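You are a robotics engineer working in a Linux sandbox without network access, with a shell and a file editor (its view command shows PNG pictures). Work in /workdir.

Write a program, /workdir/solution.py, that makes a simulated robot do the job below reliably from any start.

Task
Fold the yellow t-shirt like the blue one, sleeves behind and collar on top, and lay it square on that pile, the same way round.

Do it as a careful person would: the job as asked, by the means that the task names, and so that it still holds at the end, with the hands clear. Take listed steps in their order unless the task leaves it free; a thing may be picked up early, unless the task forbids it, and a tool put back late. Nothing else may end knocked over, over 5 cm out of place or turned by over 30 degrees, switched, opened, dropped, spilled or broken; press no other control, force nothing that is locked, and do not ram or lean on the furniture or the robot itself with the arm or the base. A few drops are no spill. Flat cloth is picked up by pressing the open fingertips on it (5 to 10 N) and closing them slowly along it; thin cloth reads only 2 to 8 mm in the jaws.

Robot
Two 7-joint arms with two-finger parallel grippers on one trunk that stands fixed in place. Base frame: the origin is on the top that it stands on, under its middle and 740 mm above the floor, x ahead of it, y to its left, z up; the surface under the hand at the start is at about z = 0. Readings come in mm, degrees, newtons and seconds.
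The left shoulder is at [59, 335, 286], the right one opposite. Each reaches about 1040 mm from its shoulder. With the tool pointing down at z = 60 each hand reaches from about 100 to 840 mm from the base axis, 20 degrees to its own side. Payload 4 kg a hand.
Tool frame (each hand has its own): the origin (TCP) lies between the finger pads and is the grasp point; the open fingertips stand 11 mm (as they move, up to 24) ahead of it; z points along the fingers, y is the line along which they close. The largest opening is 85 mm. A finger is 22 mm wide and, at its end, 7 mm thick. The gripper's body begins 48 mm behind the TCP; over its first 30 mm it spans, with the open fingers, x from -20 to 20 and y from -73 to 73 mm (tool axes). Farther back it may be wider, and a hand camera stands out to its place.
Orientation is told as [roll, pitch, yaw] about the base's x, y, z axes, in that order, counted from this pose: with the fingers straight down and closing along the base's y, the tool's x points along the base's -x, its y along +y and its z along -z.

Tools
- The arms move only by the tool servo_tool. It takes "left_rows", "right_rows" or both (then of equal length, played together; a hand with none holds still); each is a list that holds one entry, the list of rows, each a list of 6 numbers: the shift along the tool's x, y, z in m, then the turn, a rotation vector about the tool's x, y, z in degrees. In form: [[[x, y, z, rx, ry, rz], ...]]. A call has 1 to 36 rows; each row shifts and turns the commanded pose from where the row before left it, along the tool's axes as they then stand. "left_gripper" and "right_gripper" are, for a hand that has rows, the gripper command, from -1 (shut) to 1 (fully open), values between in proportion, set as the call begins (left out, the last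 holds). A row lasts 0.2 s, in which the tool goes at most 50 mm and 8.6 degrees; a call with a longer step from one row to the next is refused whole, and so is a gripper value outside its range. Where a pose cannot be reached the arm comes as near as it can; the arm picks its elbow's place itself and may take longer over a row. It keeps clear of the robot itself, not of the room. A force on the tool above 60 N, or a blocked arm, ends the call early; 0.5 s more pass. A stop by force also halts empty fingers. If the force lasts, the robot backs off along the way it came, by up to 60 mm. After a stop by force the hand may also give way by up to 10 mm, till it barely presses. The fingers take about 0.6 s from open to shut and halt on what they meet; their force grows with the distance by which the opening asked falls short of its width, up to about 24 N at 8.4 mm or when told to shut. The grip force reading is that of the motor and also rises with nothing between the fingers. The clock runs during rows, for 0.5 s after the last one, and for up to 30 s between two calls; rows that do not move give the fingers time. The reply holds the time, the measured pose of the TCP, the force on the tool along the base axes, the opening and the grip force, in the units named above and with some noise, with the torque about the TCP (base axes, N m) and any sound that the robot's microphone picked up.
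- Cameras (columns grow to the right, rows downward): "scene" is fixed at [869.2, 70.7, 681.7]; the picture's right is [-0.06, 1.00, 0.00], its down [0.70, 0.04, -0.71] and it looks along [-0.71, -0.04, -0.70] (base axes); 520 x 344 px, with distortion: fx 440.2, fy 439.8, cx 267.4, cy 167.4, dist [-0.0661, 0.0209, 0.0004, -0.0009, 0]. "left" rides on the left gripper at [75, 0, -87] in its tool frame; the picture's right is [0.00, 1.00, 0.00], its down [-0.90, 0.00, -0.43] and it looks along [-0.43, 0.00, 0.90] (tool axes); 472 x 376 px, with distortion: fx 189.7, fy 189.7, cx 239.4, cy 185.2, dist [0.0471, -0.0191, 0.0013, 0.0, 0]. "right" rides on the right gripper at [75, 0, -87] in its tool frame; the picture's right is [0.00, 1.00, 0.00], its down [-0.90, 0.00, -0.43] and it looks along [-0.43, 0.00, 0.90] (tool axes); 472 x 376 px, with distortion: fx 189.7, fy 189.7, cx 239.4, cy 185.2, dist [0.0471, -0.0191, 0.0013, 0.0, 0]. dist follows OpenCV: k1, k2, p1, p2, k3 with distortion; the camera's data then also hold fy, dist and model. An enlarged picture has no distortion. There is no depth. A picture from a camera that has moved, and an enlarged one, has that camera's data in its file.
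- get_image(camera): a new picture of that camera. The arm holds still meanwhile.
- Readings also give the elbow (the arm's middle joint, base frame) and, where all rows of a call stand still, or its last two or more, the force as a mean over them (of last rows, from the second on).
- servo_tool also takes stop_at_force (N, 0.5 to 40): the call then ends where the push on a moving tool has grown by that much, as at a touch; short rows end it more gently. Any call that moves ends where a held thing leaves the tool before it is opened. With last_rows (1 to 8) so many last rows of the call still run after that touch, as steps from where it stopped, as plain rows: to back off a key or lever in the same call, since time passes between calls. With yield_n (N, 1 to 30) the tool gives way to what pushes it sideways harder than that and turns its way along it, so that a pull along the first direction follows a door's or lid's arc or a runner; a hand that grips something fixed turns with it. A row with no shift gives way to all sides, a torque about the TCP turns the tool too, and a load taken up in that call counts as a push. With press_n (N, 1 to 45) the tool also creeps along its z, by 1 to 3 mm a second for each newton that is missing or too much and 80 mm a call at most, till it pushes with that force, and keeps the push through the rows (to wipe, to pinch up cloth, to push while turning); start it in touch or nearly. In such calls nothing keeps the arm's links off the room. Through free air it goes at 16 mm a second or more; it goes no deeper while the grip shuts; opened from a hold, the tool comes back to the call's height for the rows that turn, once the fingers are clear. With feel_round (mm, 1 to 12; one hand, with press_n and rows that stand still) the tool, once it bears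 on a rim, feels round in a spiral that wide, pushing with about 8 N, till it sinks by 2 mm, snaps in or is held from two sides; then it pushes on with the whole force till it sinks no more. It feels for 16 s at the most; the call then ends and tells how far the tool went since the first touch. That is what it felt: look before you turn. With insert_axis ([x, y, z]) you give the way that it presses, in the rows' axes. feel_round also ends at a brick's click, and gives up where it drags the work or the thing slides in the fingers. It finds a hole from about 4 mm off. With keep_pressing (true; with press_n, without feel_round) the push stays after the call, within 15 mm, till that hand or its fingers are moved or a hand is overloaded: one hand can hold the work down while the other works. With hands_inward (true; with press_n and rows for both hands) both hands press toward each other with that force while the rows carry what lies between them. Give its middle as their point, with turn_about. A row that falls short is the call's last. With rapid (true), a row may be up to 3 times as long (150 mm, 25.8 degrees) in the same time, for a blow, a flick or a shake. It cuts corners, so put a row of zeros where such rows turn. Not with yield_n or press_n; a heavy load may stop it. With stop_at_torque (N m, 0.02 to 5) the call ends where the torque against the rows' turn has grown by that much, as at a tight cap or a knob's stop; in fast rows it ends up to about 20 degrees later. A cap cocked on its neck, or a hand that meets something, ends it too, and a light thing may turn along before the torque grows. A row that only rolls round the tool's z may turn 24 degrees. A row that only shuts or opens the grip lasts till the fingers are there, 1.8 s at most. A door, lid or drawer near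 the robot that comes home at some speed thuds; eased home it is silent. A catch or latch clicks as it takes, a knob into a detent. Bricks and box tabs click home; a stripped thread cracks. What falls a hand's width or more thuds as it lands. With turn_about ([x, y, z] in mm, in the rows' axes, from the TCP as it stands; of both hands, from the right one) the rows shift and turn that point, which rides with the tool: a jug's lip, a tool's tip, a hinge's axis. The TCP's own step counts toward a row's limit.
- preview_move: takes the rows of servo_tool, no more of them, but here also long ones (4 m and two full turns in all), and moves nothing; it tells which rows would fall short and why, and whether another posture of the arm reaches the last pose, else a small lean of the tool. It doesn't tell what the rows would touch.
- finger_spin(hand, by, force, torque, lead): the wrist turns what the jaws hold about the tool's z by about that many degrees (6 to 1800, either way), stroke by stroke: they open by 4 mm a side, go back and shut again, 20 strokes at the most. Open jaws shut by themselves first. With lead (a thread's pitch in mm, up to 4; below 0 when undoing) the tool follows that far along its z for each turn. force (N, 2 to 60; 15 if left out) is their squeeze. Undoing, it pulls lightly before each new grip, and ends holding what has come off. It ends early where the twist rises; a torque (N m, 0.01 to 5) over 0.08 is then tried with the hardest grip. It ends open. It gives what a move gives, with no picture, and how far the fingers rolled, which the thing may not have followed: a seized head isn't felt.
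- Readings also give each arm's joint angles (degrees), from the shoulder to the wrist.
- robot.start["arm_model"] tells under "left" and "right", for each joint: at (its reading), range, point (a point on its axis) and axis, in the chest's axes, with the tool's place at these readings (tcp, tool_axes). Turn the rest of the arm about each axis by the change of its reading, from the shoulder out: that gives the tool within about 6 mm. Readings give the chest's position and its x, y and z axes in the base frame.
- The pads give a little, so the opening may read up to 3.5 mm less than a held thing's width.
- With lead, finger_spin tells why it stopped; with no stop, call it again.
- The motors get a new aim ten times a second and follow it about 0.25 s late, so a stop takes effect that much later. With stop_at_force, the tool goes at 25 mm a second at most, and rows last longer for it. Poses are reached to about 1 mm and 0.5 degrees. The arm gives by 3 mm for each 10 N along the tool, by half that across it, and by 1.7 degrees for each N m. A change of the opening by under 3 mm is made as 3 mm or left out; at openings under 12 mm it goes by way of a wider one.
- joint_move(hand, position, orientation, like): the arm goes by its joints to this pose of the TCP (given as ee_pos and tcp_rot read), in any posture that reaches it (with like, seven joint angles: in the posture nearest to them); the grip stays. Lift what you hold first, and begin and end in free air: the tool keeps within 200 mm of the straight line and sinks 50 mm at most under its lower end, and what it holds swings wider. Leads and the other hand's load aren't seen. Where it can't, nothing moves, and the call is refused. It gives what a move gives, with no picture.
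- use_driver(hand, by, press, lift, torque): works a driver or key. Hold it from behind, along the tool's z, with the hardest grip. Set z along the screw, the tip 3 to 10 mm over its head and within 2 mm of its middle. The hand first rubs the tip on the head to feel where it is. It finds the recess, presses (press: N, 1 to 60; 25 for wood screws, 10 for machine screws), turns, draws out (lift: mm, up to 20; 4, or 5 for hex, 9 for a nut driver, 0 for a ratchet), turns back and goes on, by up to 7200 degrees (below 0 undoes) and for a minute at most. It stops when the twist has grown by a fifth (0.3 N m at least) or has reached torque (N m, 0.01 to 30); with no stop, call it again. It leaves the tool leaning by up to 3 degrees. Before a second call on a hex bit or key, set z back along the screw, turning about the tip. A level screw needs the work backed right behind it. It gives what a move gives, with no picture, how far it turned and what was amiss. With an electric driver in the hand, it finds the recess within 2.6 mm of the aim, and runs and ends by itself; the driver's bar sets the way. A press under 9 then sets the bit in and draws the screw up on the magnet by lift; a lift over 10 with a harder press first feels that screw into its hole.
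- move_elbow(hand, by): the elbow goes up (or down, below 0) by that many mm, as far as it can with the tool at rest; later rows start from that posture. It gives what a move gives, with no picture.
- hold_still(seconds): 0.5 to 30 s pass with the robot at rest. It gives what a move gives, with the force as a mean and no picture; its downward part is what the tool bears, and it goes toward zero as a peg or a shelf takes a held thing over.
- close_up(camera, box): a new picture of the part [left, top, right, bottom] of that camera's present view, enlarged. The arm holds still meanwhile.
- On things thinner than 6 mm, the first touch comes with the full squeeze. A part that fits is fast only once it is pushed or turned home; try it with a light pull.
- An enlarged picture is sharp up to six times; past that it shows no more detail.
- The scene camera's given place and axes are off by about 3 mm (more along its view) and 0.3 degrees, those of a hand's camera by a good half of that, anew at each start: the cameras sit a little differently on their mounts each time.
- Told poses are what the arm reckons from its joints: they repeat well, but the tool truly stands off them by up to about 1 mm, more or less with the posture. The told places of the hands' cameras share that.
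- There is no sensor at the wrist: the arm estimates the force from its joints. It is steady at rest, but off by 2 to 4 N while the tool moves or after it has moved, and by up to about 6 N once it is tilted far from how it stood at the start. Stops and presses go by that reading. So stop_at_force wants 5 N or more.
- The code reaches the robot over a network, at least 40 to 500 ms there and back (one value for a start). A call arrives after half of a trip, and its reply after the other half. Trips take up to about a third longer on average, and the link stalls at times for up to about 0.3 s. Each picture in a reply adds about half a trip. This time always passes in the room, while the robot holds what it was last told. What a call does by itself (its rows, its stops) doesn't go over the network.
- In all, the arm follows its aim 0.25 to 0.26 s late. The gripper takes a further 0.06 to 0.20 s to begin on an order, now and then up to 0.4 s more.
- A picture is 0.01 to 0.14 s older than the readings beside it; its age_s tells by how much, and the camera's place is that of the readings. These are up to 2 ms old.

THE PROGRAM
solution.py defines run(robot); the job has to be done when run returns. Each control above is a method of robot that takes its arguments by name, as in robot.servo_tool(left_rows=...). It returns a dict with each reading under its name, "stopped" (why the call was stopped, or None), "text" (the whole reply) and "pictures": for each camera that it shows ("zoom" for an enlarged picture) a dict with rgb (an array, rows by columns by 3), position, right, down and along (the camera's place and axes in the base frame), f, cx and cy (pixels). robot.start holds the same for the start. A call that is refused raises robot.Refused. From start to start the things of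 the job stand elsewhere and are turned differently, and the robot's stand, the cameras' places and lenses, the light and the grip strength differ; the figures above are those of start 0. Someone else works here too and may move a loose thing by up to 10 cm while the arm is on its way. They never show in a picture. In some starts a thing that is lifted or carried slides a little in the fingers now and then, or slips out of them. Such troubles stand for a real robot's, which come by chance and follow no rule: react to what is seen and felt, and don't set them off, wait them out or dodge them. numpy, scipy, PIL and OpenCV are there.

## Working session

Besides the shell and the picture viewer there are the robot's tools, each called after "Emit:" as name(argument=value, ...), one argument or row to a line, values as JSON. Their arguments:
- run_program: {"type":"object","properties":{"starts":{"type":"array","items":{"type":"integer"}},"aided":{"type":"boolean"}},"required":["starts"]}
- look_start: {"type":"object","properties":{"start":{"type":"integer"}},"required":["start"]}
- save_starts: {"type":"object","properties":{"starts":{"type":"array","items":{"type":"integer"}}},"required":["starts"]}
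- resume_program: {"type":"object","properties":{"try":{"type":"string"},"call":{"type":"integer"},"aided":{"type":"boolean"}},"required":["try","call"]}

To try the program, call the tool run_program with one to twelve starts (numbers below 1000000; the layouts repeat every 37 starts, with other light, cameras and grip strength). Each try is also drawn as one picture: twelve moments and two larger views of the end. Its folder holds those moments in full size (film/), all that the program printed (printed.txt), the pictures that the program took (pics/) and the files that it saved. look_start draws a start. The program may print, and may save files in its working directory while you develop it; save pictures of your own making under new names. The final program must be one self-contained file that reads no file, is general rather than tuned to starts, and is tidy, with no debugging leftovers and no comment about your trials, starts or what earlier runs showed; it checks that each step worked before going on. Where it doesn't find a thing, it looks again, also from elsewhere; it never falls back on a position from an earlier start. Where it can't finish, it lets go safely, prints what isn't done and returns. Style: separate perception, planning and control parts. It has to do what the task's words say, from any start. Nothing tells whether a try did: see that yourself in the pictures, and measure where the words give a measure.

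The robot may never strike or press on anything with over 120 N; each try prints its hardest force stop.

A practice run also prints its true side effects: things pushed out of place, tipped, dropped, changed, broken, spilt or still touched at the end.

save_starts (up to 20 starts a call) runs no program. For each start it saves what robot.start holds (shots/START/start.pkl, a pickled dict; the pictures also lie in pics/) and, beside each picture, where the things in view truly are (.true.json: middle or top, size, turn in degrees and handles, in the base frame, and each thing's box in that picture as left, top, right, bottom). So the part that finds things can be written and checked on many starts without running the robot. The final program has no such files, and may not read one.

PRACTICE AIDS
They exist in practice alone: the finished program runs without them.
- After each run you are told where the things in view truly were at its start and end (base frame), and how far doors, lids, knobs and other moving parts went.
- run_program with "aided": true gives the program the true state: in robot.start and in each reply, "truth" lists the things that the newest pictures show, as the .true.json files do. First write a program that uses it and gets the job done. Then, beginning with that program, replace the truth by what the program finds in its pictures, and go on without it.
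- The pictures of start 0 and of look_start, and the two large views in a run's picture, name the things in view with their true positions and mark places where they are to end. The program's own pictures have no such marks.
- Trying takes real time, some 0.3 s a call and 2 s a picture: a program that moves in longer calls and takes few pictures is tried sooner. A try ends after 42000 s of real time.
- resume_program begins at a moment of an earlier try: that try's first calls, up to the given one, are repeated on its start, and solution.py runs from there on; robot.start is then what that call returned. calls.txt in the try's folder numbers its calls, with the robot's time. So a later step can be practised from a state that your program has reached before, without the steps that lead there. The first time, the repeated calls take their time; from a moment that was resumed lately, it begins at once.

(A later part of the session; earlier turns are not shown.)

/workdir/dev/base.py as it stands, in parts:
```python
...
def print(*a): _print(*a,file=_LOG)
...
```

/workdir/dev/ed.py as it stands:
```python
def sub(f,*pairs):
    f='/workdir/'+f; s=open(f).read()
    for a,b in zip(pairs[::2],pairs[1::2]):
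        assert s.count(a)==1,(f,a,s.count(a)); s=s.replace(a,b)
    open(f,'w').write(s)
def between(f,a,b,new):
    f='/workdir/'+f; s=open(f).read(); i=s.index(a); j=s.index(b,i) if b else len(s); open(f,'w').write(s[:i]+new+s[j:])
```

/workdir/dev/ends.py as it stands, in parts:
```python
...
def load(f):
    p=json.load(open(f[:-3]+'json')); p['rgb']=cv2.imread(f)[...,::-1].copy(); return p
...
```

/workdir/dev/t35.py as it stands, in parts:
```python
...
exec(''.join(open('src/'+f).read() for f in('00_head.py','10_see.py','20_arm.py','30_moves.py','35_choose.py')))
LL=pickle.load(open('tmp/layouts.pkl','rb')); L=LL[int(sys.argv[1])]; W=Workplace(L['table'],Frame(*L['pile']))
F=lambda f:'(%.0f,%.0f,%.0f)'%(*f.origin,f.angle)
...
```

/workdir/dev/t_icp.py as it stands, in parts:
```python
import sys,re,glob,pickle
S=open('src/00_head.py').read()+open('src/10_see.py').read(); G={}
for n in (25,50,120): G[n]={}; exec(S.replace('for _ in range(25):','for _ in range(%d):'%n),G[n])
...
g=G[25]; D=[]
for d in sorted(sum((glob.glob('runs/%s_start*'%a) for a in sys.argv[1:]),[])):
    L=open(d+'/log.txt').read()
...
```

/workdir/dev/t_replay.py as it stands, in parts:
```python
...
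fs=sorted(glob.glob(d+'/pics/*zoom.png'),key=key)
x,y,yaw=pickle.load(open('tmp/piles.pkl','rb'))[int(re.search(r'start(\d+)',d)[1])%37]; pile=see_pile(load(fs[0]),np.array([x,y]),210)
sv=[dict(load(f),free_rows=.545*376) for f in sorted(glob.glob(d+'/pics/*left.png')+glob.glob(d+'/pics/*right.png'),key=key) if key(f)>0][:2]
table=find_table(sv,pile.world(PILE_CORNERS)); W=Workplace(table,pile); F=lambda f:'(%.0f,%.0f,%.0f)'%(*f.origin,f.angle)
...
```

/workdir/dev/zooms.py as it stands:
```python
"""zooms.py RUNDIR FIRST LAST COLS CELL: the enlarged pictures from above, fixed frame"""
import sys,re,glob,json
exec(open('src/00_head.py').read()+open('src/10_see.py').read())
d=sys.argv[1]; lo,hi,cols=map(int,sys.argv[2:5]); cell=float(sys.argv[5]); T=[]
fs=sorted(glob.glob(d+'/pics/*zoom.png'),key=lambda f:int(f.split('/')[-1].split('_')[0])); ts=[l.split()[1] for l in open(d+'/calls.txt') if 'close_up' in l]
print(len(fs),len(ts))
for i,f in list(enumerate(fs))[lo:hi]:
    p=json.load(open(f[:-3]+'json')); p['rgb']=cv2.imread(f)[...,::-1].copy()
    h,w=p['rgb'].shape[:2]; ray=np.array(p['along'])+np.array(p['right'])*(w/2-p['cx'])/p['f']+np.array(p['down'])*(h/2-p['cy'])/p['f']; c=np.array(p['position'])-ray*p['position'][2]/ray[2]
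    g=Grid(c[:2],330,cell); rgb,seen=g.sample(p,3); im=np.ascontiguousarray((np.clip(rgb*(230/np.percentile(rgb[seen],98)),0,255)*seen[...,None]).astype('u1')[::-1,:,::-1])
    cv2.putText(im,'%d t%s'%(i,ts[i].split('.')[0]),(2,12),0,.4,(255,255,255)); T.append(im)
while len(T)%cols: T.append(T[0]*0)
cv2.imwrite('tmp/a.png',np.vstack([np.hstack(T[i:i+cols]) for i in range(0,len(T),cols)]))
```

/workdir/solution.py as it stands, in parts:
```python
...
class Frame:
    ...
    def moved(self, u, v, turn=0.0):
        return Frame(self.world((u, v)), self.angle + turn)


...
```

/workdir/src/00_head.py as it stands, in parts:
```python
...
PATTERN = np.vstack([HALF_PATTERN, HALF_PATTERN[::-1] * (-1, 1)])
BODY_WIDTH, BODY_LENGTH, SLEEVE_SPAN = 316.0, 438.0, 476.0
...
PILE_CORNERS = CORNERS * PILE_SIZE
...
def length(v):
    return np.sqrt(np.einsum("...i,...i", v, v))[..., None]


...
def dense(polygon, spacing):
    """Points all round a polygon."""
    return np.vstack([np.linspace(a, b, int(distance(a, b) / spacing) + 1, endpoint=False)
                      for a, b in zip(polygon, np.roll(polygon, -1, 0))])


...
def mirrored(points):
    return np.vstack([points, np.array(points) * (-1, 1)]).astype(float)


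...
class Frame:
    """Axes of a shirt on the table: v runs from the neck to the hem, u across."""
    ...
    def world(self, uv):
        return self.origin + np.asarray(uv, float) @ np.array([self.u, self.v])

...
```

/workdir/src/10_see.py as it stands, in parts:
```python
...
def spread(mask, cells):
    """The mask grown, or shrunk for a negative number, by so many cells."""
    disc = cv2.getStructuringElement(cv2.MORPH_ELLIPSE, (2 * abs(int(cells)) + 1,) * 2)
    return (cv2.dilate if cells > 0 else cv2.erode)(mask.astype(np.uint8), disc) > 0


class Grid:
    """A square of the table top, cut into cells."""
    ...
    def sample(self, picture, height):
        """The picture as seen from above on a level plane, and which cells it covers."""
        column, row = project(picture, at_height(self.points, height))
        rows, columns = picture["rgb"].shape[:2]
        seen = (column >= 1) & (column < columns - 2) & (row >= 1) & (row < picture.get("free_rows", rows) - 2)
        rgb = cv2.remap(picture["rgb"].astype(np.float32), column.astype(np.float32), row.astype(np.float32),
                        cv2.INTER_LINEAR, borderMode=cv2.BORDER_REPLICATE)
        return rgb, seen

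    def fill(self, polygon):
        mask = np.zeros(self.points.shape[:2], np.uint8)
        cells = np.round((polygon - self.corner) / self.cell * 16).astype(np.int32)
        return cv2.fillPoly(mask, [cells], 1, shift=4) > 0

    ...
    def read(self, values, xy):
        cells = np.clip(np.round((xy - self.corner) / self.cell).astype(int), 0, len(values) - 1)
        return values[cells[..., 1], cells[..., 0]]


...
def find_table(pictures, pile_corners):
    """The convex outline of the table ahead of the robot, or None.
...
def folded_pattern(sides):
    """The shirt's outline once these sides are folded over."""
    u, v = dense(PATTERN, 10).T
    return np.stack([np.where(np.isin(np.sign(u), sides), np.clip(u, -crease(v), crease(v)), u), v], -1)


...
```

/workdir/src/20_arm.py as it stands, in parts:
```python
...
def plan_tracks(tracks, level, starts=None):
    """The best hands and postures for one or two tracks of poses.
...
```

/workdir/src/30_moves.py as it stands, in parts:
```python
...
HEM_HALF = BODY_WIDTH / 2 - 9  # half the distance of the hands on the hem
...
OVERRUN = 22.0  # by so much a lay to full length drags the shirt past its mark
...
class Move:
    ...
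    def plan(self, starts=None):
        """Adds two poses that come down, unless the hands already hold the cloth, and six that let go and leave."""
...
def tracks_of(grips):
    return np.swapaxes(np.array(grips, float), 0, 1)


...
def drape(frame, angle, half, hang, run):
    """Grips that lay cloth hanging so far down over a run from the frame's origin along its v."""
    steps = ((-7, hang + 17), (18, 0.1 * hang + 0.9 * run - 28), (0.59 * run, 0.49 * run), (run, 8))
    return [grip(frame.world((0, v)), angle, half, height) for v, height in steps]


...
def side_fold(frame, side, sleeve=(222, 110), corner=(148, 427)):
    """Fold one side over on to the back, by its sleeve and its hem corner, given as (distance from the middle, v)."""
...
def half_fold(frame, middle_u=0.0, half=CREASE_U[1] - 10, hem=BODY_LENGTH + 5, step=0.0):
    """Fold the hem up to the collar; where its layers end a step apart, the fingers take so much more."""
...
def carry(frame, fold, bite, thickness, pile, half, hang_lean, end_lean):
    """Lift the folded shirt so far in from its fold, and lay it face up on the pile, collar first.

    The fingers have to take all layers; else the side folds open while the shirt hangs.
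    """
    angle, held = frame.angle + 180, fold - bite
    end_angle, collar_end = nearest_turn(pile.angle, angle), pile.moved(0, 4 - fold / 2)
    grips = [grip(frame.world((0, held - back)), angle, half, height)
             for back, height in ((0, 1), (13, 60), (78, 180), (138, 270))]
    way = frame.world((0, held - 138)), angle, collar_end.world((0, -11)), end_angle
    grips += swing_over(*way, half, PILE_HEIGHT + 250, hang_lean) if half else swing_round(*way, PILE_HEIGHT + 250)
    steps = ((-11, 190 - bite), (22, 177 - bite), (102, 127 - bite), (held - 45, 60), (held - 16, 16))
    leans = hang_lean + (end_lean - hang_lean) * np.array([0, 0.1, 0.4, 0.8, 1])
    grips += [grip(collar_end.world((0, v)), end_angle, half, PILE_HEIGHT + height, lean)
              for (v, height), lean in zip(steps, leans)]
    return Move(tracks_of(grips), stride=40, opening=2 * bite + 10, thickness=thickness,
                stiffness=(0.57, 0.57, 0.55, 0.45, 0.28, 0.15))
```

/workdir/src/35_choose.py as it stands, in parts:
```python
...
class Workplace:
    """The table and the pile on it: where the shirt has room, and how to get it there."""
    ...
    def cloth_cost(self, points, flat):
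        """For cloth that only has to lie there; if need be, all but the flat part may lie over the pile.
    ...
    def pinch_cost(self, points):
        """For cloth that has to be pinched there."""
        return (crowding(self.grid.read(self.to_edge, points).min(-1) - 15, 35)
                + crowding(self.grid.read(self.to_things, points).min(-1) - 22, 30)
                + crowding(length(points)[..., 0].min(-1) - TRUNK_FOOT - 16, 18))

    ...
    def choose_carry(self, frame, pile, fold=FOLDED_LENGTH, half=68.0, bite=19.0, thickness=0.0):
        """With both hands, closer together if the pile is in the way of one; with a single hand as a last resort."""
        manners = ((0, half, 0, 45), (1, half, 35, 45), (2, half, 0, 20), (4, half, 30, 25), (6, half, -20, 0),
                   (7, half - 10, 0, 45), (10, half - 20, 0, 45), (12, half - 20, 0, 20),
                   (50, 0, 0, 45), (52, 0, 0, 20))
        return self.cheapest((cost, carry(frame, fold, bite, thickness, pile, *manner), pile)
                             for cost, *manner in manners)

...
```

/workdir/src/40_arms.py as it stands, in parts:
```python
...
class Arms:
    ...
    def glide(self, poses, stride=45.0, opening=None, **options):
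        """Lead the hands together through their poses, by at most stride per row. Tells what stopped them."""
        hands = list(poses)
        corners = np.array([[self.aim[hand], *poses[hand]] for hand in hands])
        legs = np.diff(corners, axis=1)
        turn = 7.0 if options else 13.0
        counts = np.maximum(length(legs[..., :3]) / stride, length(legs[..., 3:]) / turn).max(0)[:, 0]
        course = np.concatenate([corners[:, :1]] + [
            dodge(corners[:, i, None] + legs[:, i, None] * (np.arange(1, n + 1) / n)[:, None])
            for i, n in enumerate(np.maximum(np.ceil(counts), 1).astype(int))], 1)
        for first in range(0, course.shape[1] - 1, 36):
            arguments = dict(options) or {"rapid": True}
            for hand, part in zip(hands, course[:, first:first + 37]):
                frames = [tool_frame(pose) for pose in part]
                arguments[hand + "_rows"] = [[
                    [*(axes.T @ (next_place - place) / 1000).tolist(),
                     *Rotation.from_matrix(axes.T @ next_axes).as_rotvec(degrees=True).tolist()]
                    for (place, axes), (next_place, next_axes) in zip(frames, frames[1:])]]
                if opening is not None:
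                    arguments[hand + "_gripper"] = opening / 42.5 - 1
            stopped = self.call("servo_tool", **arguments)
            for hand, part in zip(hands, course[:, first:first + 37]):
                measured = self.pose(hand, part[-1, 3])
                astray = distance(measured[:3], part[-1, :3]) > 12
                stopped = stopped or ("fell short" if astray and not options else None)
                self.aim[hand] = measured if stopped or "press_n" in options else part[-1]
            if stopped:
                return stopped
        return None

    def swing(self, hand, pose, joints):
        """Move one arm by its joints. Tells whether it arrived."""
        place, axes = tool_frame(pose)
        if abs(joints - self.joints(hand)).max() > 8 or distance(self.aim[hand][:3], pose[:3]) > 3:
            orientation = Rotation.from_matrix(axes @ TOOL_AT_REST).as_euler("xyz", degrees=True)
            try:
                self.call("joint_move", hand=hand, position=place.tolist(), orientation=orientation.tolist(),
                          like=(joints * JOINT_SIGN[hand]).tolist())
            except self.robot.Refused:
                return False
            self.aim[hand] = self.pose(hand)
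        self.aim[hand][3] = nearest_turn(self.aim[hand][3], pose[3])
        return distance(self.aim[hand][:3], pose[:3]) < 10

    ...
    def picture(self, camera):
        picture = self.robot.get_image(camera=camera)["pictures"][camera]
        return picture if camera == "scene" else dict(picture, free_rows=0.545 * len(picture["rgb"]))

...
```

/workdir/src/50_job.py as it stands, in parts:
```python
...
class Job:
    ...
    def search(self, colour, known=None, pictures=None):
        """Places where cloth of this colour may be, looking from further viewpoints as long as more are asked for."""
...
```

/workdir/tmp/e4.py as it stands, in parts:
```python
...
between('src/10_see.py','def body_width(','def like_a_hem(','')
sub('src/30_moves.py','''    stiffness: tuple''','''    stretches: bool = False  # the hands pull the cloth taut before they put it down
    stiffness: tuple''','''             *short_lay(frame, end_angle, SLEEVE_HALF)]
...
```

View /workdir/tmp/a.png

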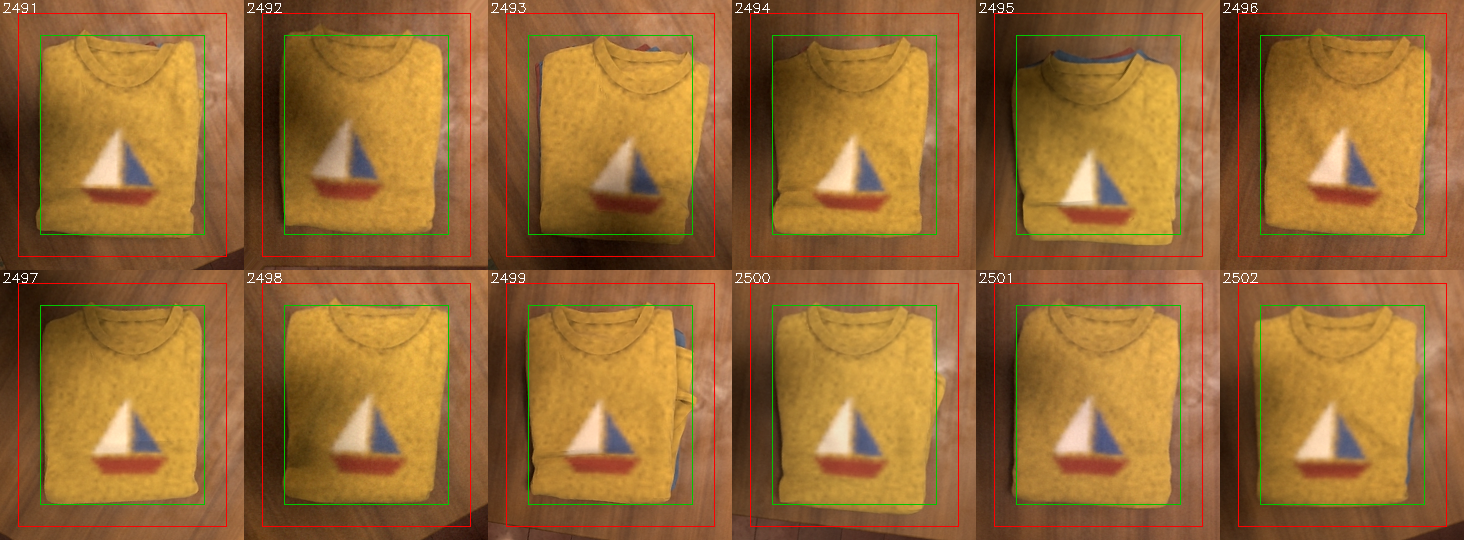

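```bash
cd /workdir && python3 - <<'EOF'
import sys; sys.path.insert(0,'dev')
from ed import *
sub('src/30_moves.py','pile.moved(0, 4 - fold / 2)','pile.moved(0, 1 - fold / 2)')
EOF
cat src/*.py > solution.py && python3 -c "import solution"; for d in runs/044_*; do echo -n "$(date -r $d/printed.txt +%H:%M) "; done
```

```text
18:08 18:17 17:59 18:05 18:08 18:00 18:07 18:01 18:13 18:20 18:11 18:07 
```

Emit:
run_program(
  starts=[2503,2504,2505,2506,2507,2508,2509,2510,2511,2512,2513,2514],
)

```text
start 2503: the program ran to its end; ended at 328 s after 118 calls; force stops 0; side effects: none; picture: runs/045_start2503/film.png
truly, at the start (base frame, mm): yellow t-shirt middle [365.0, -44.0, 31.0], its own corners (two of the hem, then the upper outer ends) [[397.0, -40.0, 2.0], [370.0, -27.0, 1.0], [312.0, 48.0, 1.0], [368.0, -149.0, 2.0]], the middle of its top edge [319.0, -69.0, 2.0], 21% lying open; folded blue t-shirt middle [343.0, 339.0, 31.0], turned 117.0 degrees; folded red t-shirt middle [330.0, 344.0, 10.0], turned 114.0 degrees
truly, at the end (base frame, mm): yellow t-shirt middle [351.0, 346.0, 54.0], its own corners (two of the hem, then the upper outer ends) [[300.0, 268.0, 50.0], [265.0, 330.0, 49.0], [320.0, 306.0, 48.0], [310.0, 380.0, 56.0]], the middle of its top edge [243.0, 283.0, 42.0], 28% lying open; folded blue t-shirt middle [343.0, 339.0, 31.0], turned 117.0 degrees; folded red t-shirt middle [330.0, 345.0, 10.0], turned 114.0 degrees
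The yellow shirt lies folded on the pile.

start 2504: the program ran to its end; ended at 278 s after 96 calls; force stops 0; side effects: none; picture: runs/045_start2504/film.png
truly, at the start (base frame, mm): yellow t-shirt middle [317.0, 75.0, 31.0], its own corners (two of the hem, then the upper outer ends) [[346.0, 88.0, 2.0], [317.0, 93.0, 1.0], [241.0, 150.0, 1.0], [347.0, -25.0, 2.0]], the middle of its top edge [279.0, 39.0, 2.0], 21% lying open; folded blue t-shirt middle [403.0, 447.0, 31.0], turned 110.0 degrees; folded red t-shirt middle [390.0, 449.0, 10.0], turned 108.0 degrees
truly, at the end (base frame, mm): yellow t-shirt middle [413.0, 448.0, 55.0], its own corners (two of the hem, then the upper outer ends) [[365.0, 387.0, 56.0], [334.0, 446.0, 48.0], [390.0, 401.0, 63.0], [357.0, 474.0, 60.0]], the middle of its top edge [293.0, 417.0, 42.0], 27% lying open; folded blue t-shirt middle [403.0, 447.0, 31.0], turned 110.0 degrees; folded red t-shirt middle [390.0, 449.0, 10.0], turned 108.0 degrees
The yellow shirt lies folded on the pile.

start 2505: the program ran to its end; ended at 388 s after 128 calls; force stops 0; side effects: none; picture: runs/045_start2505/film.png
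truly, at the start (base frame, mm): yellow t-shirt middle [285.0, -43.0, 31.0], its own corners (two of the hem, then the upper outer ends) [[310.0, -22.0, 2.0], [280.0, -26.0, 1.0], [191.0, 8.0, 1.0], [342.0, -131.0, 2.0]], the middle of its top edge [259.0, -88.0, 2.0], 21% lying open; folded blue t-shirt middle [346.0, 322.0, 31.0], turned 96.0 degrees
truly, at the end (base frame, mm): yellow t-shirt middle [353.0, 319.0, 56.0], its own corners (two of the hem, then the upper outer ends) [[279.0, 271.0, 50.0], [278.0, 339.0, 50.0], [310.0, 265.0, 54.0], [340.0, 355.0, 58.0]], the middle of its top edge [228.0, 301.0, 40.0], 28% lying open; folded blue t-shirt middle [346.0, 322.0, 31.0], turned 96.0 degrees; folded red t-shirt middle [332.0, 326.0, 10.0], turned 93.0 degrees
The yellow shirt lies folded on the pile.

start 2506: the program ran to its end; ended at 309 s after 101 calls; force stops 0; side effects: none; picture: runs/045_start2506/film.png
truly, at the start (base frame, mm): yellow t-shirt middle [394.0, -89.0, 31.0], its own corners (two of the hem, then the upper outer ends) [[426.0, -84.0, 2.0], [398.0, -72.0, 1.0], [339.0, 2.0, 1.0], [398.0, -194.0, 2.0]], the middle of its top edge [348.0, -115.0, 2.0], 21% lying open; folded blue t-shirt middle [431.0, 387.0, 31.0], turned 98.0 degrees; folded red t-shirt middle [418.0, 389.0, 10.0], turned 95.0 degrees
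truly, at the end (base frame, mm): yellow t-shirt middle [443.0, 391.0, 56.0], its own corners (two of the hem, then the upper outer ends) [[364.0, 355.0, 52.0], [354.0, 441.0, 45.0], [375.0, 416.0, 69.0], [401.0, 430.0, 63.0]], the middle of its top edge [329.0, 352.0, 43.0], 28% lying open; folded blue t-shirt middle [432.0, 387.0, 31.0], turned 98.0 degrees; folded red t-shirt middle [418.0, 389.0, 10.0], turned 95.0 degrees
The yellow shirt lies folded on the pile.

start 2507: the program ran to its end; ended at 469 s after 167 calls; force stops 0; side effects: none; picture: runs/045_start2507/film.png
truly, at the start (base frame, mm): yellow t-shirt middle [307.0, 14.0, 31.0], its own corners (two of the hem, then the upper outer ends) [[337.0, 27.0, 2.0], [307.0, 32.0, 1.0], [232.0, 90.0, 1.0], [336.0, -87.0, 2.0]], the middle of its top edge [268.0, -21.0, 2.0], 20% lying open; folded blue t-shirt middle [277.0, 368.0, 31.0], turned 91.0 degrees; folded red t-shirt middle [266.0, 376.0, 10.0], turned 89.0 degrees
truly, at the end (base frame, mm): yellow t-shirt middle [289.0, 360.0, 56.0], its own corners (two of the hem, then the upper outer ends) [[201.0, 339.0, 54.0], [207.0, 405.0, 57.0], [220.0, 340.0, 61.0], [309.0, 316.0, 55.0]], the middle of its top edge [171.0, 348.0, 43.0], 26% lying open; folded blue t-shirt middle [277.0, 368.0, 31.0], turned 91.0 degrees; folded red t-shirt middle [266.0, 376.0, 10.0], turned 89.0 degrees
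The yellow shirt lies folded on the pile.

start 2508: the program ran to its end; ended at 312 s after 114 calls; force stops 0; side effects: none; picture: runs/045_start2508/film.png
truly, at the start (base frame, mm): yellow t-shirt middle [448.0, -27.0, 31.0], its own corners (two of the hem, then the upper outer ends) [[478.0, -15.0, 2.0], [448.0, -10.0, 1.0], [374.0, 50.0, 1.0], [475.0, -128.0, 2.0]], the middle of its top edge [409.0, -62.0, 2.0], 21% lying open; folded blue t-shirt middle [409.0, 255.0, 31.0], turned 108.0 degrees; folded red t-shirt middle [396.0, 255.0, 10.0], turned 106.0 degrees
truly, at the end (base frame, mm): yellow t-shirt middle [421.0, 254.0, 54.0], its own corners (two of the hem, then the upper outer ends) [[346.0, 188.0, 48.0], [316.0, 267.0, 49.0], [406.0, 207.0, 50.0], [378.0, 294.0, 57.0]], the middle of its top edge [313.0, 209.0, 45.0], 27% lying open; folded red t-shirt middle [396.0, 255.0, 10.0], turned 106.0 degrees
The yellow shirt lies folded on the pile.

start 2509: the program ran to its end; ended at 322 s after 114 calls; force stops 0; side effects: none; picture: runs/045_start2509/film.png
truly, at the start (base frame, mm): yellow t-shirt middle [408.0, -5.0, 31.0], its own corners (two of the hem, then the upper outer ends) [[439.0, 4.0, 2.0], [410.0, 12.0, 1.0], [342.0, 77.0, 1.0], [427.0, -109.0, 2.0]], the middle of its top edge [366.0, -37.0, 2.0], 21% lying open; folded blue t-shirt middle [405.0, 338.0, 31.0], turned 77.0 degrees; folded red t-shirt middle [398.0, 350.0, 10.0], turned 75.0 degrees
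truly, at the end (base frame, mm): yellow t-shirt middle [418.0, 335.0, 56.0], its own corners (two of the hem, then the upper outer ends) [[334.0, 335.0, 48.0], [343.0, 368.0, 55.0], [389.0, 307.0, 62.0], [372.0, 385.0, 62.0]], the middle of its top edge [298.0, 345.0, 43.0], 28% lying open; folded blue t-shirt middle [405.0, 338.0, 31.0], turned 77.0 degrees; folded red t-shirt middle [398.0, 350.0, 10.0], turned 75.0 degrees
The yellow shirt lies folded on the pile.

start 2510: the program ran to its end; ended at 1018 s after 359 calls; force stops 0; side effects: none; picture: runs/045_start2510/film.png
truly, at the start (base frame, mm): yellow t-shirt middle [358.0, -167.0, 31.0], its own corners (two of the hem, then the upper outer ends) [[388.0, -178.0, 2.0], [370.0, -154.0, 1.0], [357.0, -60.0, 1.0], [309.0, -259.0, 2.0]], the middle of its top edge [306.0, -165.0, 2.0], 21% lying open; folded blue t-shirt middle [534.0, 82.0, 31.0], turned 34.0 degrees; folded red t-shirt middle [537.0, 97.0, 10.0], turned 31.0 degrees
truly, at the end (base frame, mm): yellow t-shirt middle [535.0, 75.0, 55.0], its own corners (two of the hem, then the upper outer ends) [[456.0, 116.0, 55.0], [542.0, 172.0, 56.0], [514.0, 127.0, 67.0], [546.0, 122.0, 61.0]], the middle of its top edge [467.0, 170.0, 43.0], 28% lying open
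The yellow shirt lies folded on the pile.

start 2511: the program ran to its end; ended at 253 s after 97 calls; force stops 0; side effects: none; picture: runs/045_start2511/film.png
truly, at the start (base frame, mm): yellow t-shirt middle [300.0, -19.0, 31.0], its own corners (two of the hem, then the upper outer ends) [[331.0, -28.0, 2.0], [311.0, -6.0, 1.0], [291.0, 87.0, 1.0], [257.0, -115.0, 2.0]], the middle of its top edge [248.0, -21.0, 2.0], 21% lying open; folded blue t-shirt middle [632.0, 125.0, 31.0], turned 45.0 degrees; folded red t-shirt middle [631.0, 139.0, 10.0], turned 42.0 degrees
truly, at the end (base frame, mm): yellow t-shirt middle [643.0, 125.0, 54.0], its own corners (two of the hem, then the upper outer ends) [[554.0, 172.0, 49.0], [601.0, 213.0, 53.0], [607.0, 121.0, 54.0], [660.0, 192.0, 64.0]], the middle of its top edge [552.0, 201.0, 43.0], 27% lying open
The yellow shirt lies folded on the pile.

start 2512: the program ran to its end; ended at 354 s after 121 calls; force stops 0; side effects: none; picture: runs/045_start2512/film.png
truly, at the start (base frame, mm): yellow t-shirt middle [287.0, 17.0, 31.0], its own corners (two of the hem, then the upper outer ends) [[320.0, 16.0, 2.0], [295.0, 33.0, 1.0], [249.0, 116.0, 1.0], [274.0, -87.0, 2.0]], the middle of its top edge [238.0, -1.0, 2.0], 21% lying open; folded blue t-shirt middle [355.0, 361.0, 31.0], turned 92.0 degrees; folded red t-shirt middle [344.0, 368.0, 10.0], turned 89.0 degrees
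truly, at the end (base frame, mm): yellow t-shirt middle [357.0, 358.0, 58.0], its own corners (two of the hem, then the upper outer ends) [[299.0, 305.0, 59.0], [277.0, 366.0, 57.0], [322.0, 311.0, 61.0], [304.0, 375.0, 75.0]], the middle of its top edge [238.0, 366.0, 37.0], 26% lying open; folded blue t-shirt middle [355.0, 361.0, 31.0], turned 92.0 degrees
The yellow shirt lies folded on the pile.

start 2513: the program ran to its end; ended at 297 s after 114 calls; force stops 0; side effects: none; picture: runs/045_start2513/film.png
truly, at the start (base frame, mm): yellow t-shirt middle [291.0, 41.0, 31.0], its own corners (two of the hem, then the upper outer ends) [[323.0, 45.0, 2.0], [296.0, 58.0, 1.0], [241.0, 135.0, 1.0], [290.0, -63.0, 2.0]], the middle of its top edge [244.0, 19.0, 2.0], 21% lying open; folded blue t-shirt middle [308.0, 367.0, 31.0], turned 80.0 degrees; folded red t-shirt middle [299.0, 381.0, 10.0], turned 77.0 degrees
truly, at the end (base frame, mm): yellow t-shirt middle [316.0, 366.0, 57.0], its own corners (two of the hem, then the upper outer ends) [[233.0, 348.0, 52.0], [255.0, 415.0, 47.0], [253.0, 383.0, 60.0], [262.0, 373.0, 69.0]], the middle of its top edge [191.0, 379.0, 40.0], 28% lying open
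The yellow shirt lies folded on the pile.

start 2514: the program ran to its end; ended at 1533 s after 476 calls; force stops 5, the hardest at 96 N; side effects: thrift pile was pushed out of place; picture: runs/045_start2514/film.png
truly, at the start (base frame, mm): yellow t-shirt middle [187.0, -191.0, 31.0], its own corners (two of the hem, then the upper outer ends) [[215.0, -208.0, 2.0], [202.0, -181.0, 1.0], [205.0, -86.0, 1.0], [123.0, -274.0, 2.0]], the middle of its top edge [136.0, -181.0, 2.0], 21% lying open; folded blue t-shirt middle [384.0, 24.0, 31.0], turned 24.0 degrees; folded red t-shirt middle [386.0, 33.0, 10.0], turned 21.0 degrees
truly, at the end (base frame, mm): yellow t-shirt middle [265.0, -65.0, 17.0], its own corners (two of the hem, then the upper outer ends) [[217.0, 175.0, 5.0], [461.0, 68.0, 43.0], [423.0, -182.0, 2.0], [57.0, -140.0, 9.0]], the middle of its top edge [240.0, -122.0, 2.0], 68% lying open
A move was broken off: fell short
A move was broken off: stopped in row 11 (right hand): the force on the tool passed its limit at 60 N (the readings are from after the stop); the commanded pose is now the measured one
A move was broken off: fell short
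A move was broken off: fell short
A move was broken off: stopped in row 12 (right hand): the force on the tool passed its limit at 89 N (the readings are from after the stop); the commanded pose is now the measured one
A move was broken off: stopped in row 12 (left hand): the force on the tool passed its limit at 69 N (the readings are from after the stop); the commanded pose is now the measured one
Not done: the yellow shirt is not folded and square on the pile, because the shirt would not lie flat
```

```bash
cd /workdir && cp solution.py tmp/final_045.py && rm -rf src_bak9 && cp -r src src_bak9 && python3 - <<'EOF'
import pickle
P=pickle.load(open('tmp/piles.pkl','rb'))
P.update({26:(346,322,96),27:(431,387,98),29:(409,255,108),30:(405,338,77)})
pickle.dump(P,open('tmp/piles.pkl','wb'))
EOF
python3 dev/ends.py 045; cp tmp/a.png tmp/b.png; python3 dev/zooms.py runs/045_start2514 0 200 10 4.4
```

```text
2503 L24 size [178. 227.] edges [ 4. -5.  2. -3.] turn -0 out 5 wrinkles 6
2504 L25 size [175. 227.] edges [ 1. -2. -6.  0.] turn 0 out 4 wrinkles 25
2505 L26 size [173. 232.] edges [-0. -9. -3.  0.] turn -0 out 9 wrinkles 19
2506 L27 size [183. 221.] edges [-4.  3.  5.  5.] turn 3 out 9 wrinkles 41
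2507 L28 size [175. 216.] edges [-7.  4. -8. -2.] turn 4 out 5 wrinkles 11
2508 L29 size [181. 214.] edges [-6.  2. -7. -5.] turn 1 out 6 wrinkles 69
2509 L30 size [181. 231.] edges [-6. -0.  1.  8.] turn 3 out 5 wrinkles 3
2510 L31 size [184. 219.] edges [-3.  2. -3. -3.] turn 2 out 4 wrinkles 5
2511 L32 size [178. 219.] edges [14. -2.  9. -5.] turn 1 out 6 wrinkles 24
2512 L33 size [173. 220.] edges [-6. -7. -5. -9.] turn 2 out 13 wrinkles 11
2513 L34 size [179. 226.] edges [ 1. -1. -1. -0.] turn 1 out 4 wrinkles 10
2514 L35 size [205. 406.] edges [-154. -151.  -76.   42.] turn -2 out 47 wrinkles 213
32 32
```

View /workdir/tmp/b.png

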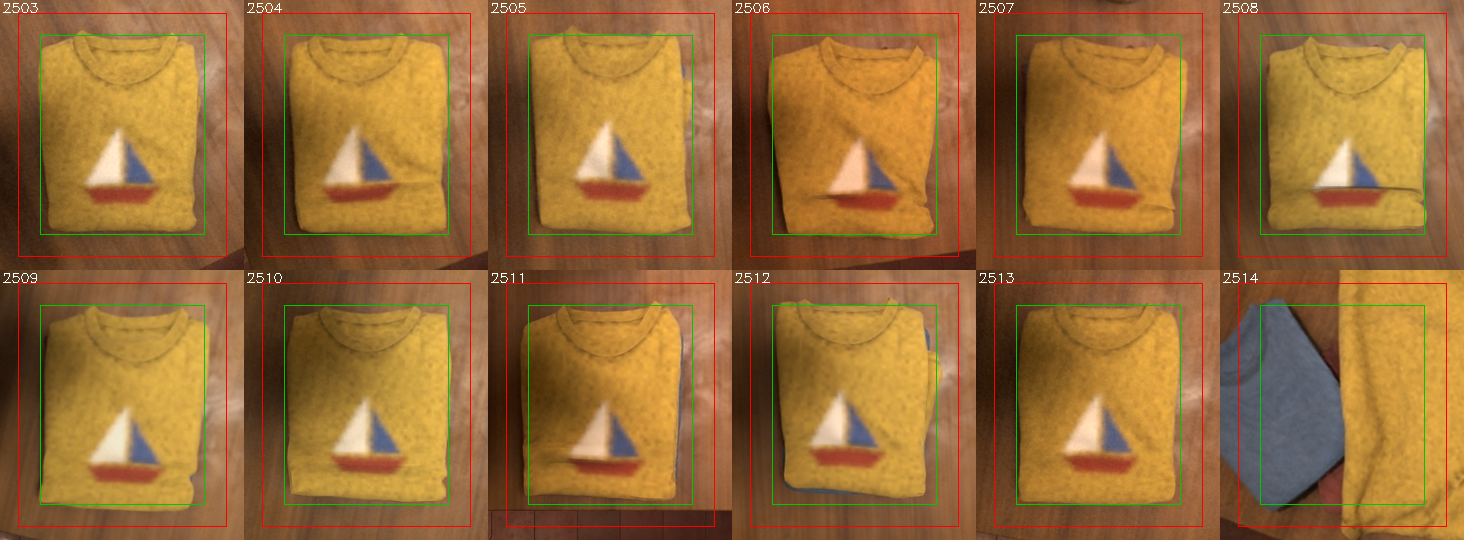

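View /workdir/tmp/a.png

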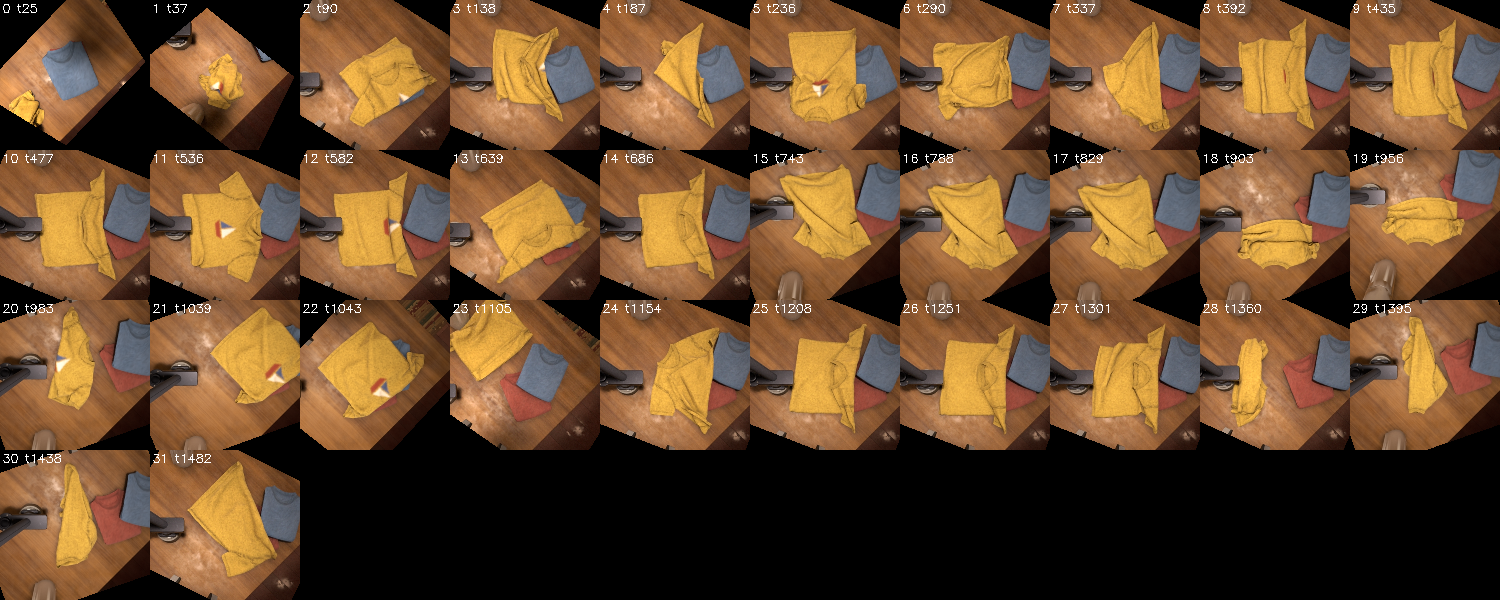

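```bash
cd /workdir && D=runs/045_start2514; ls $D $D/film | tr '\n' ' '; echo; awk '{print $1,$2,$4,$5,$6,$7}' $D/calls.txt | sed 's/servo_tool/s/;s/joint_move/j/;s/get_image/p/;s/close_up/Z/' | awk '$2>690 && $2<960 {printf "%s:%s%s ",$1,int($2),$3} END{print ""}'; grep -i -E "stop|force" $D/calls.txt | head; tail -3 $D/printed.txt | cut -c1-200; OMP_NUM_THREADS=1 python3 dev/t_replay.py $D 2 17 | cut -c1-330
```

```text
runs/045_start2514: calls.txt film film.png pics printed.txt solution.py  runs/045_start2514/film: 00_0s.png 01_38s.png 02_87s.png 03_152s.png 04_224s.png 05_322s.png 06_520s.png 07_737s.png 08_967s.png 09_1131s.png 10_1334s.png 11_1533s.png 
213:699j 214:702j 215:702p 216:703p 217:704s 218:706s 219:708s 220:717s 221:719s 222:723s 223:730j 224:737j 225:743j 226:743p 227:743Z 228:757j 229:762j 230:767j 231:767p 232:768p 233:770s 234:771s 235:772s 236:777j 237:782j 238:788j 239:788p 240:788Z 241:794j 242:801j 243:801p 244:803s 245:805s 246:807s 247:808s 248:809s 249:811s 250:813s 251:815s 252:816s 253:821j 254:829j 255:829p 256:829Z 257:842j 258:848j 259:848p 260:848p 261:850s 262:851s 263:858s 264:859s 265:860s 266:861s 267:868s 268:873s 269:878s 270:881s 271:887s 272:890s 273:891s 274:893s 275:897j 276:902j 277:903p 278:903Z 279:916j 280:922j 281:922p 282:922p 283:924s 284:925s 285:932s 286:933s 287:934s 288:935s 289:942s 290:943s 291:945s 292:949j 293:955j 294:955p 295:956Z 296:959j 
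A move was broken off: stopped in row 12 (right hand): the force on the tool passed its limit at 89 N (the readings are from after the stop); the commanded pose is now the measured one
A move was broken off: stopped in row 12 (left hand): the force on the tool passed its limit at 69 N (the readings are from after the stop); the commanded pose is now the measured one
Not done: the yellow shirt is not folded and square on the pile, because the shirt would not lie flat
[[668.0, 32.0], [14.0, 600.0], [-40.0, 600.0], [-40.0, -600.0], [36.0, -600.0]] (385,20,295) [('130.7', '(205,-242,95)'), ('151.8', '(222,-255,90)'), ('179.8', '(236,-275,100)'), ('192.2', '(260,-227,100)')] [('12.4', '(114,-282,55)'), ('15.7', '(118,264,310)'), ('15.8', '(98,-80,315)'), ('15.9', '(138,-234,55)')]
2 area 84973 whole 1 print 0 flaw 8.49 (373,-197,100) hem ([[391.0, 213.0], [139.0, 54.0]], 0.1)
3 area 78610 whole 1 print 0 flaw 8.46 (220,-216,89) hem ([[83.0, 225.0], [88.0, -85.0]], 0.0)
4 area 49392 whole 1 print 0 flaw 11.69 (325,-199,93) hem None
5 area 113927 whole 1 print 330 flaw 2.99 (232,-185,97) hem ([[337.0, 232.0], [45.0, 203.0]], 0.0)
6 area 92563 whole 1 print 0 flaw 7.26 (217,-203,94) hem ([[355.0, 193.0], [31.0, 154.0]], 0.1)
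7 area 77404 whole 1 print 18 flaw 7.32 (340,-223,103) hem None
8 area 99127 whole 1 print 0 flaw 5.31 (252,-201,99) hem ([[49.0, 165.0], [85.0, -136.0]], 0.0)
9 area 98192 whole 1 print 0 flaw 5.40 (259,-206,99) hem ([[48.0, 155.0], [76.0, -146.0]], 0.0)
10 area 100471 whole 1 print 0 flaw 4.79 (203,-198,93) hem ([[31.0, 158.0], [72.0, -156.0]], 0.0)
11 area 113676 whole 1 print 546 flaw 4.01 (264,-216,104) hem None
12 area 97257 whole 1 print 634 flaw 5.58 (220,-221,96) hem ([[29.0, 160.0], [63.0, -149.0]], 0.0)
13 area 104041 whole 1 print 0 flaw 6.29 (423,-163,118) hem ([[369.0, 247.0], [101.0, 81.0]], 0.4)
14 area 97779 whole 1 print 0 flaw 5.24 (247,-199,97) hem ([[52.0, 156.0], [85.0, -163.0]], 0.0)
15 area 103334 whole 1 print 0 flaw 5.35 (212,-278,97) hem None
16 area 103836 whole 1 print 0 flaw 4.76 (208,-271,96) hem None
```

View /workdir/tmp/a.png

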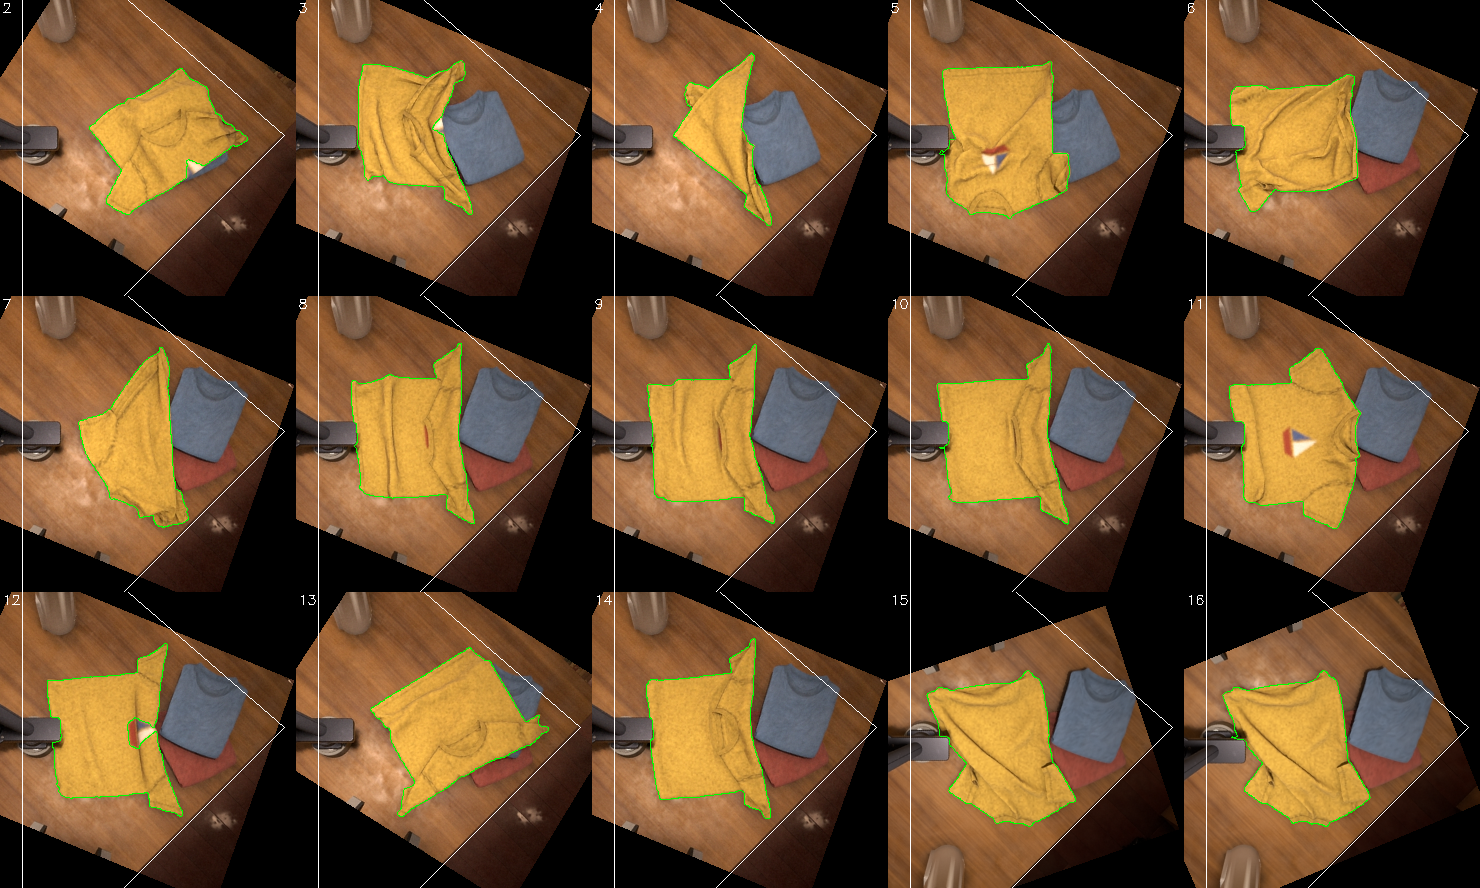

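```bash
cd /workdir && for d in $(ls -d runs/0[34]*_start* | awk -F'start' '$2%37==35'); do echo $d $(grep -E "PILE|TABLE|FRAMES" $d/log.txt 2>/dev/null | head -3 | tr -d '\n' | cut -c1-250); done; cat > dev/t_35b.py <<'EOF'
import sys,pickle
exec(''.join(open('src/'+f).read() for f in('00_head.py','10_see.py','20_arm.py','30_moves.py','35_choose.py')))
F=lambda f:'(%.0f,%.0f,%.0f)'%(*f.origin,f.angle)
table=np.array([[668.0, 32.0], [14.0, 600.0], [-40.0, 600.0], [-40.0, -600.0], [36.0, -600.0]]); W=Workplace(table,Frame(np.array([385.,20]),295))
pinched = mirrored([(222, 110), (148, 427), (148, 465), (70, 440)])
for c,f in W.folding_frames[:5]:
    lay = tracks_of(drape(f.moved(0, -OVERRUN), f.angle, HEM_HALF, BODY_LENGTH, BODY_LENGTH))
    print('%.0f'%c,F(f),'cloth %.1f pinch %.1f'%(W.cloth_cost(f.world(dense(PATTERN,35)),f.world(folded_pattern((1,-1))[::5])),W.pinch_cost(f.world(pinched))),
      [round(m.plan().cost,1) for m in (half_fold(f), side_fold(f, 1), side_fold(f, -1))],'lay %.1f'%plan_tracks(lay, np.arange(4) == 3).cost,'carry %.1f'%W.choose_carry(f,W.pile).cost)
EOF
OMP_NUM_THREADS=1 python3 dev/t_35b.py
```

```text
runs/040_start2366 PILE (386,20,294.9) TABLE [[719, 82], [236, 600], [-40, 600], [-40, -600], [36, -600]] FRAMES 8s [('26.3', '(422,383,230.0)'), ('27.8', '(473,329,215.0)'), ('30.2', '(437,380,220.0)')]
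runs/040_start2403 PILE (383,17,294.7) TABLE [[716, 80], [231, 600], [-40, 600], [-40, -600], [36, -600]] FRAMES 9s [('27.7', '(437,368,220.0)'), ('30.4', '(437,347,225.0)'), ('32.2', '(386,395,230.0)')]
runs/041_start2440 PILE (384,20,294.9) TABLE [[719, 82], [236, 600], [-40, 600], [-40, -600], [36, -600]] FRAMES 11s [('31.2', '(413,407,225.0)'), ('32.6', '(437,344,220.0)'), ('34.3', '(386,383,230.0)')]
runs/045_start2514
131 (205,-242,95) cloth 17.4 pinch 10.0 [8.3, 6.7, 2.9] lay 12.1 carry 0.6
152 (222,-255,90) cloth 49.6 pinch 4.0 [14.1, 6.4, 1.5] lay 3.2 carry 11.2
180 (236,-275,100) cloth 16.8 pinch 0.9 [16.1, 14.5, 2.4] lay 6.2 carry 0.7
192 (260,-227,100) cloth 43.8 pinch 14.5 [3.4, 11.8, 1.2] lay 6.0 carry 50.0
```

```bash
cd /workdir && cat > dev/t_tab.py <<'EOF'
"""t_tab.py RUNS: table outline against the layout's reference; worst ones drawn"""
import sys,re,glob,json,pickle,os
exec(open('src/00_head.py').read()+open('src/10_see.py').read())
key=lambda f:int(f.split('/')[-1].split('_')[0]); P=pickle.load(open('tmp/piles.pkl','rb')); LL=pickle.load(open('tmp/layouts.pkl','rb'))
def load(f):
    p=json.load(open(f[:-3]+'json')); p['rgb']=cv2.imread(f)[...,::-1].copy(); p['free_rows']=.545*376; return p
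g=Grid((350,0),650,4.0); near=(length(g.points-(60,0))[...,0]<720)&(g.points[...,0]>60)&(abs(g.points[...,1])<590); R=[]
for d in sorted(sum((glob.glob('runs/%s_start*'%a) for a in sys.argv[1:]),[])):
    n=int(re.search(r'start(\d+)',d)[1]); x,y,yaw=P[n%37]; fs=[f for f in sorted(glob.glob(d+'/pics/*left.png')+glob.glob(d+'/pics/*right.png'),key=key) if key(f)>0][:2]
    if len(fs)<2: continue
    sv=[load(f) for f in fs]
    if min(p['position'][2] for p in sv)<600: continue
    t=find_table(sv,Frame(np.array([x,y]),yaw-90).world(PILE_CORNERS)); ref=LL[n%37]['table']
    a=g.fill(t) if t is not None else near&False; b=g.fill(ref); lost,extra=[(m&near).sum()*16/1e3 for m in (spread(b,-4)&~a,a&~spread(b,4))]; R.append((max(lost,extra),n,lost,extra,t,ref,sv))
R.sort(key=lambda e:-e[0]); print(len(R),[(r[1],r[1]%37,round(r[2]),round(r[3])) for r in R if r[0]>1.5]); T=[]
for r in R[:4]:
    ims=[]
    for p in r[6]:
        rgb,seen=g.sample(p,0); im=np.ascontiguousarray((np.clip(rgb*(250/np.percentile(rgb[seen],98)),0,255)*seen[...,None]).astype('u1')[...,::-1])
        for poly,c in ((r[5],(0,255,0)),(r[4],(0,0,255))):
            if poly is not None: cv2.polylines(im,[np.round((poly-g.corner)/4).astype(int)],True,c,1)
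        im=np.ascontiguousarray(im[::-1,60:]); cv2.putText(im,str(r[1]),(2,12),0,.45,(255,255,255)); ims.append(im)
    T.append(np.vstack(ims))
cv2.imwrite('tmp/a.png',np.hstack(T))
EOF
OMP_NUM_THREADS=1 timeout 560 python3 dev/t_tab.py 02[2-9] 03? 04?
```

```text
Traceback (most recent call last):
  File "/workdir/dev/t_tab.py", line 13, in <module>
    t=find_table(sv,Frame(np.array([x,y]),yaw-90).world(PILE_CORNERS)); ref=LL[n%37]['table']
                                                                            ~~^^^^^^
KeyError: 33
```

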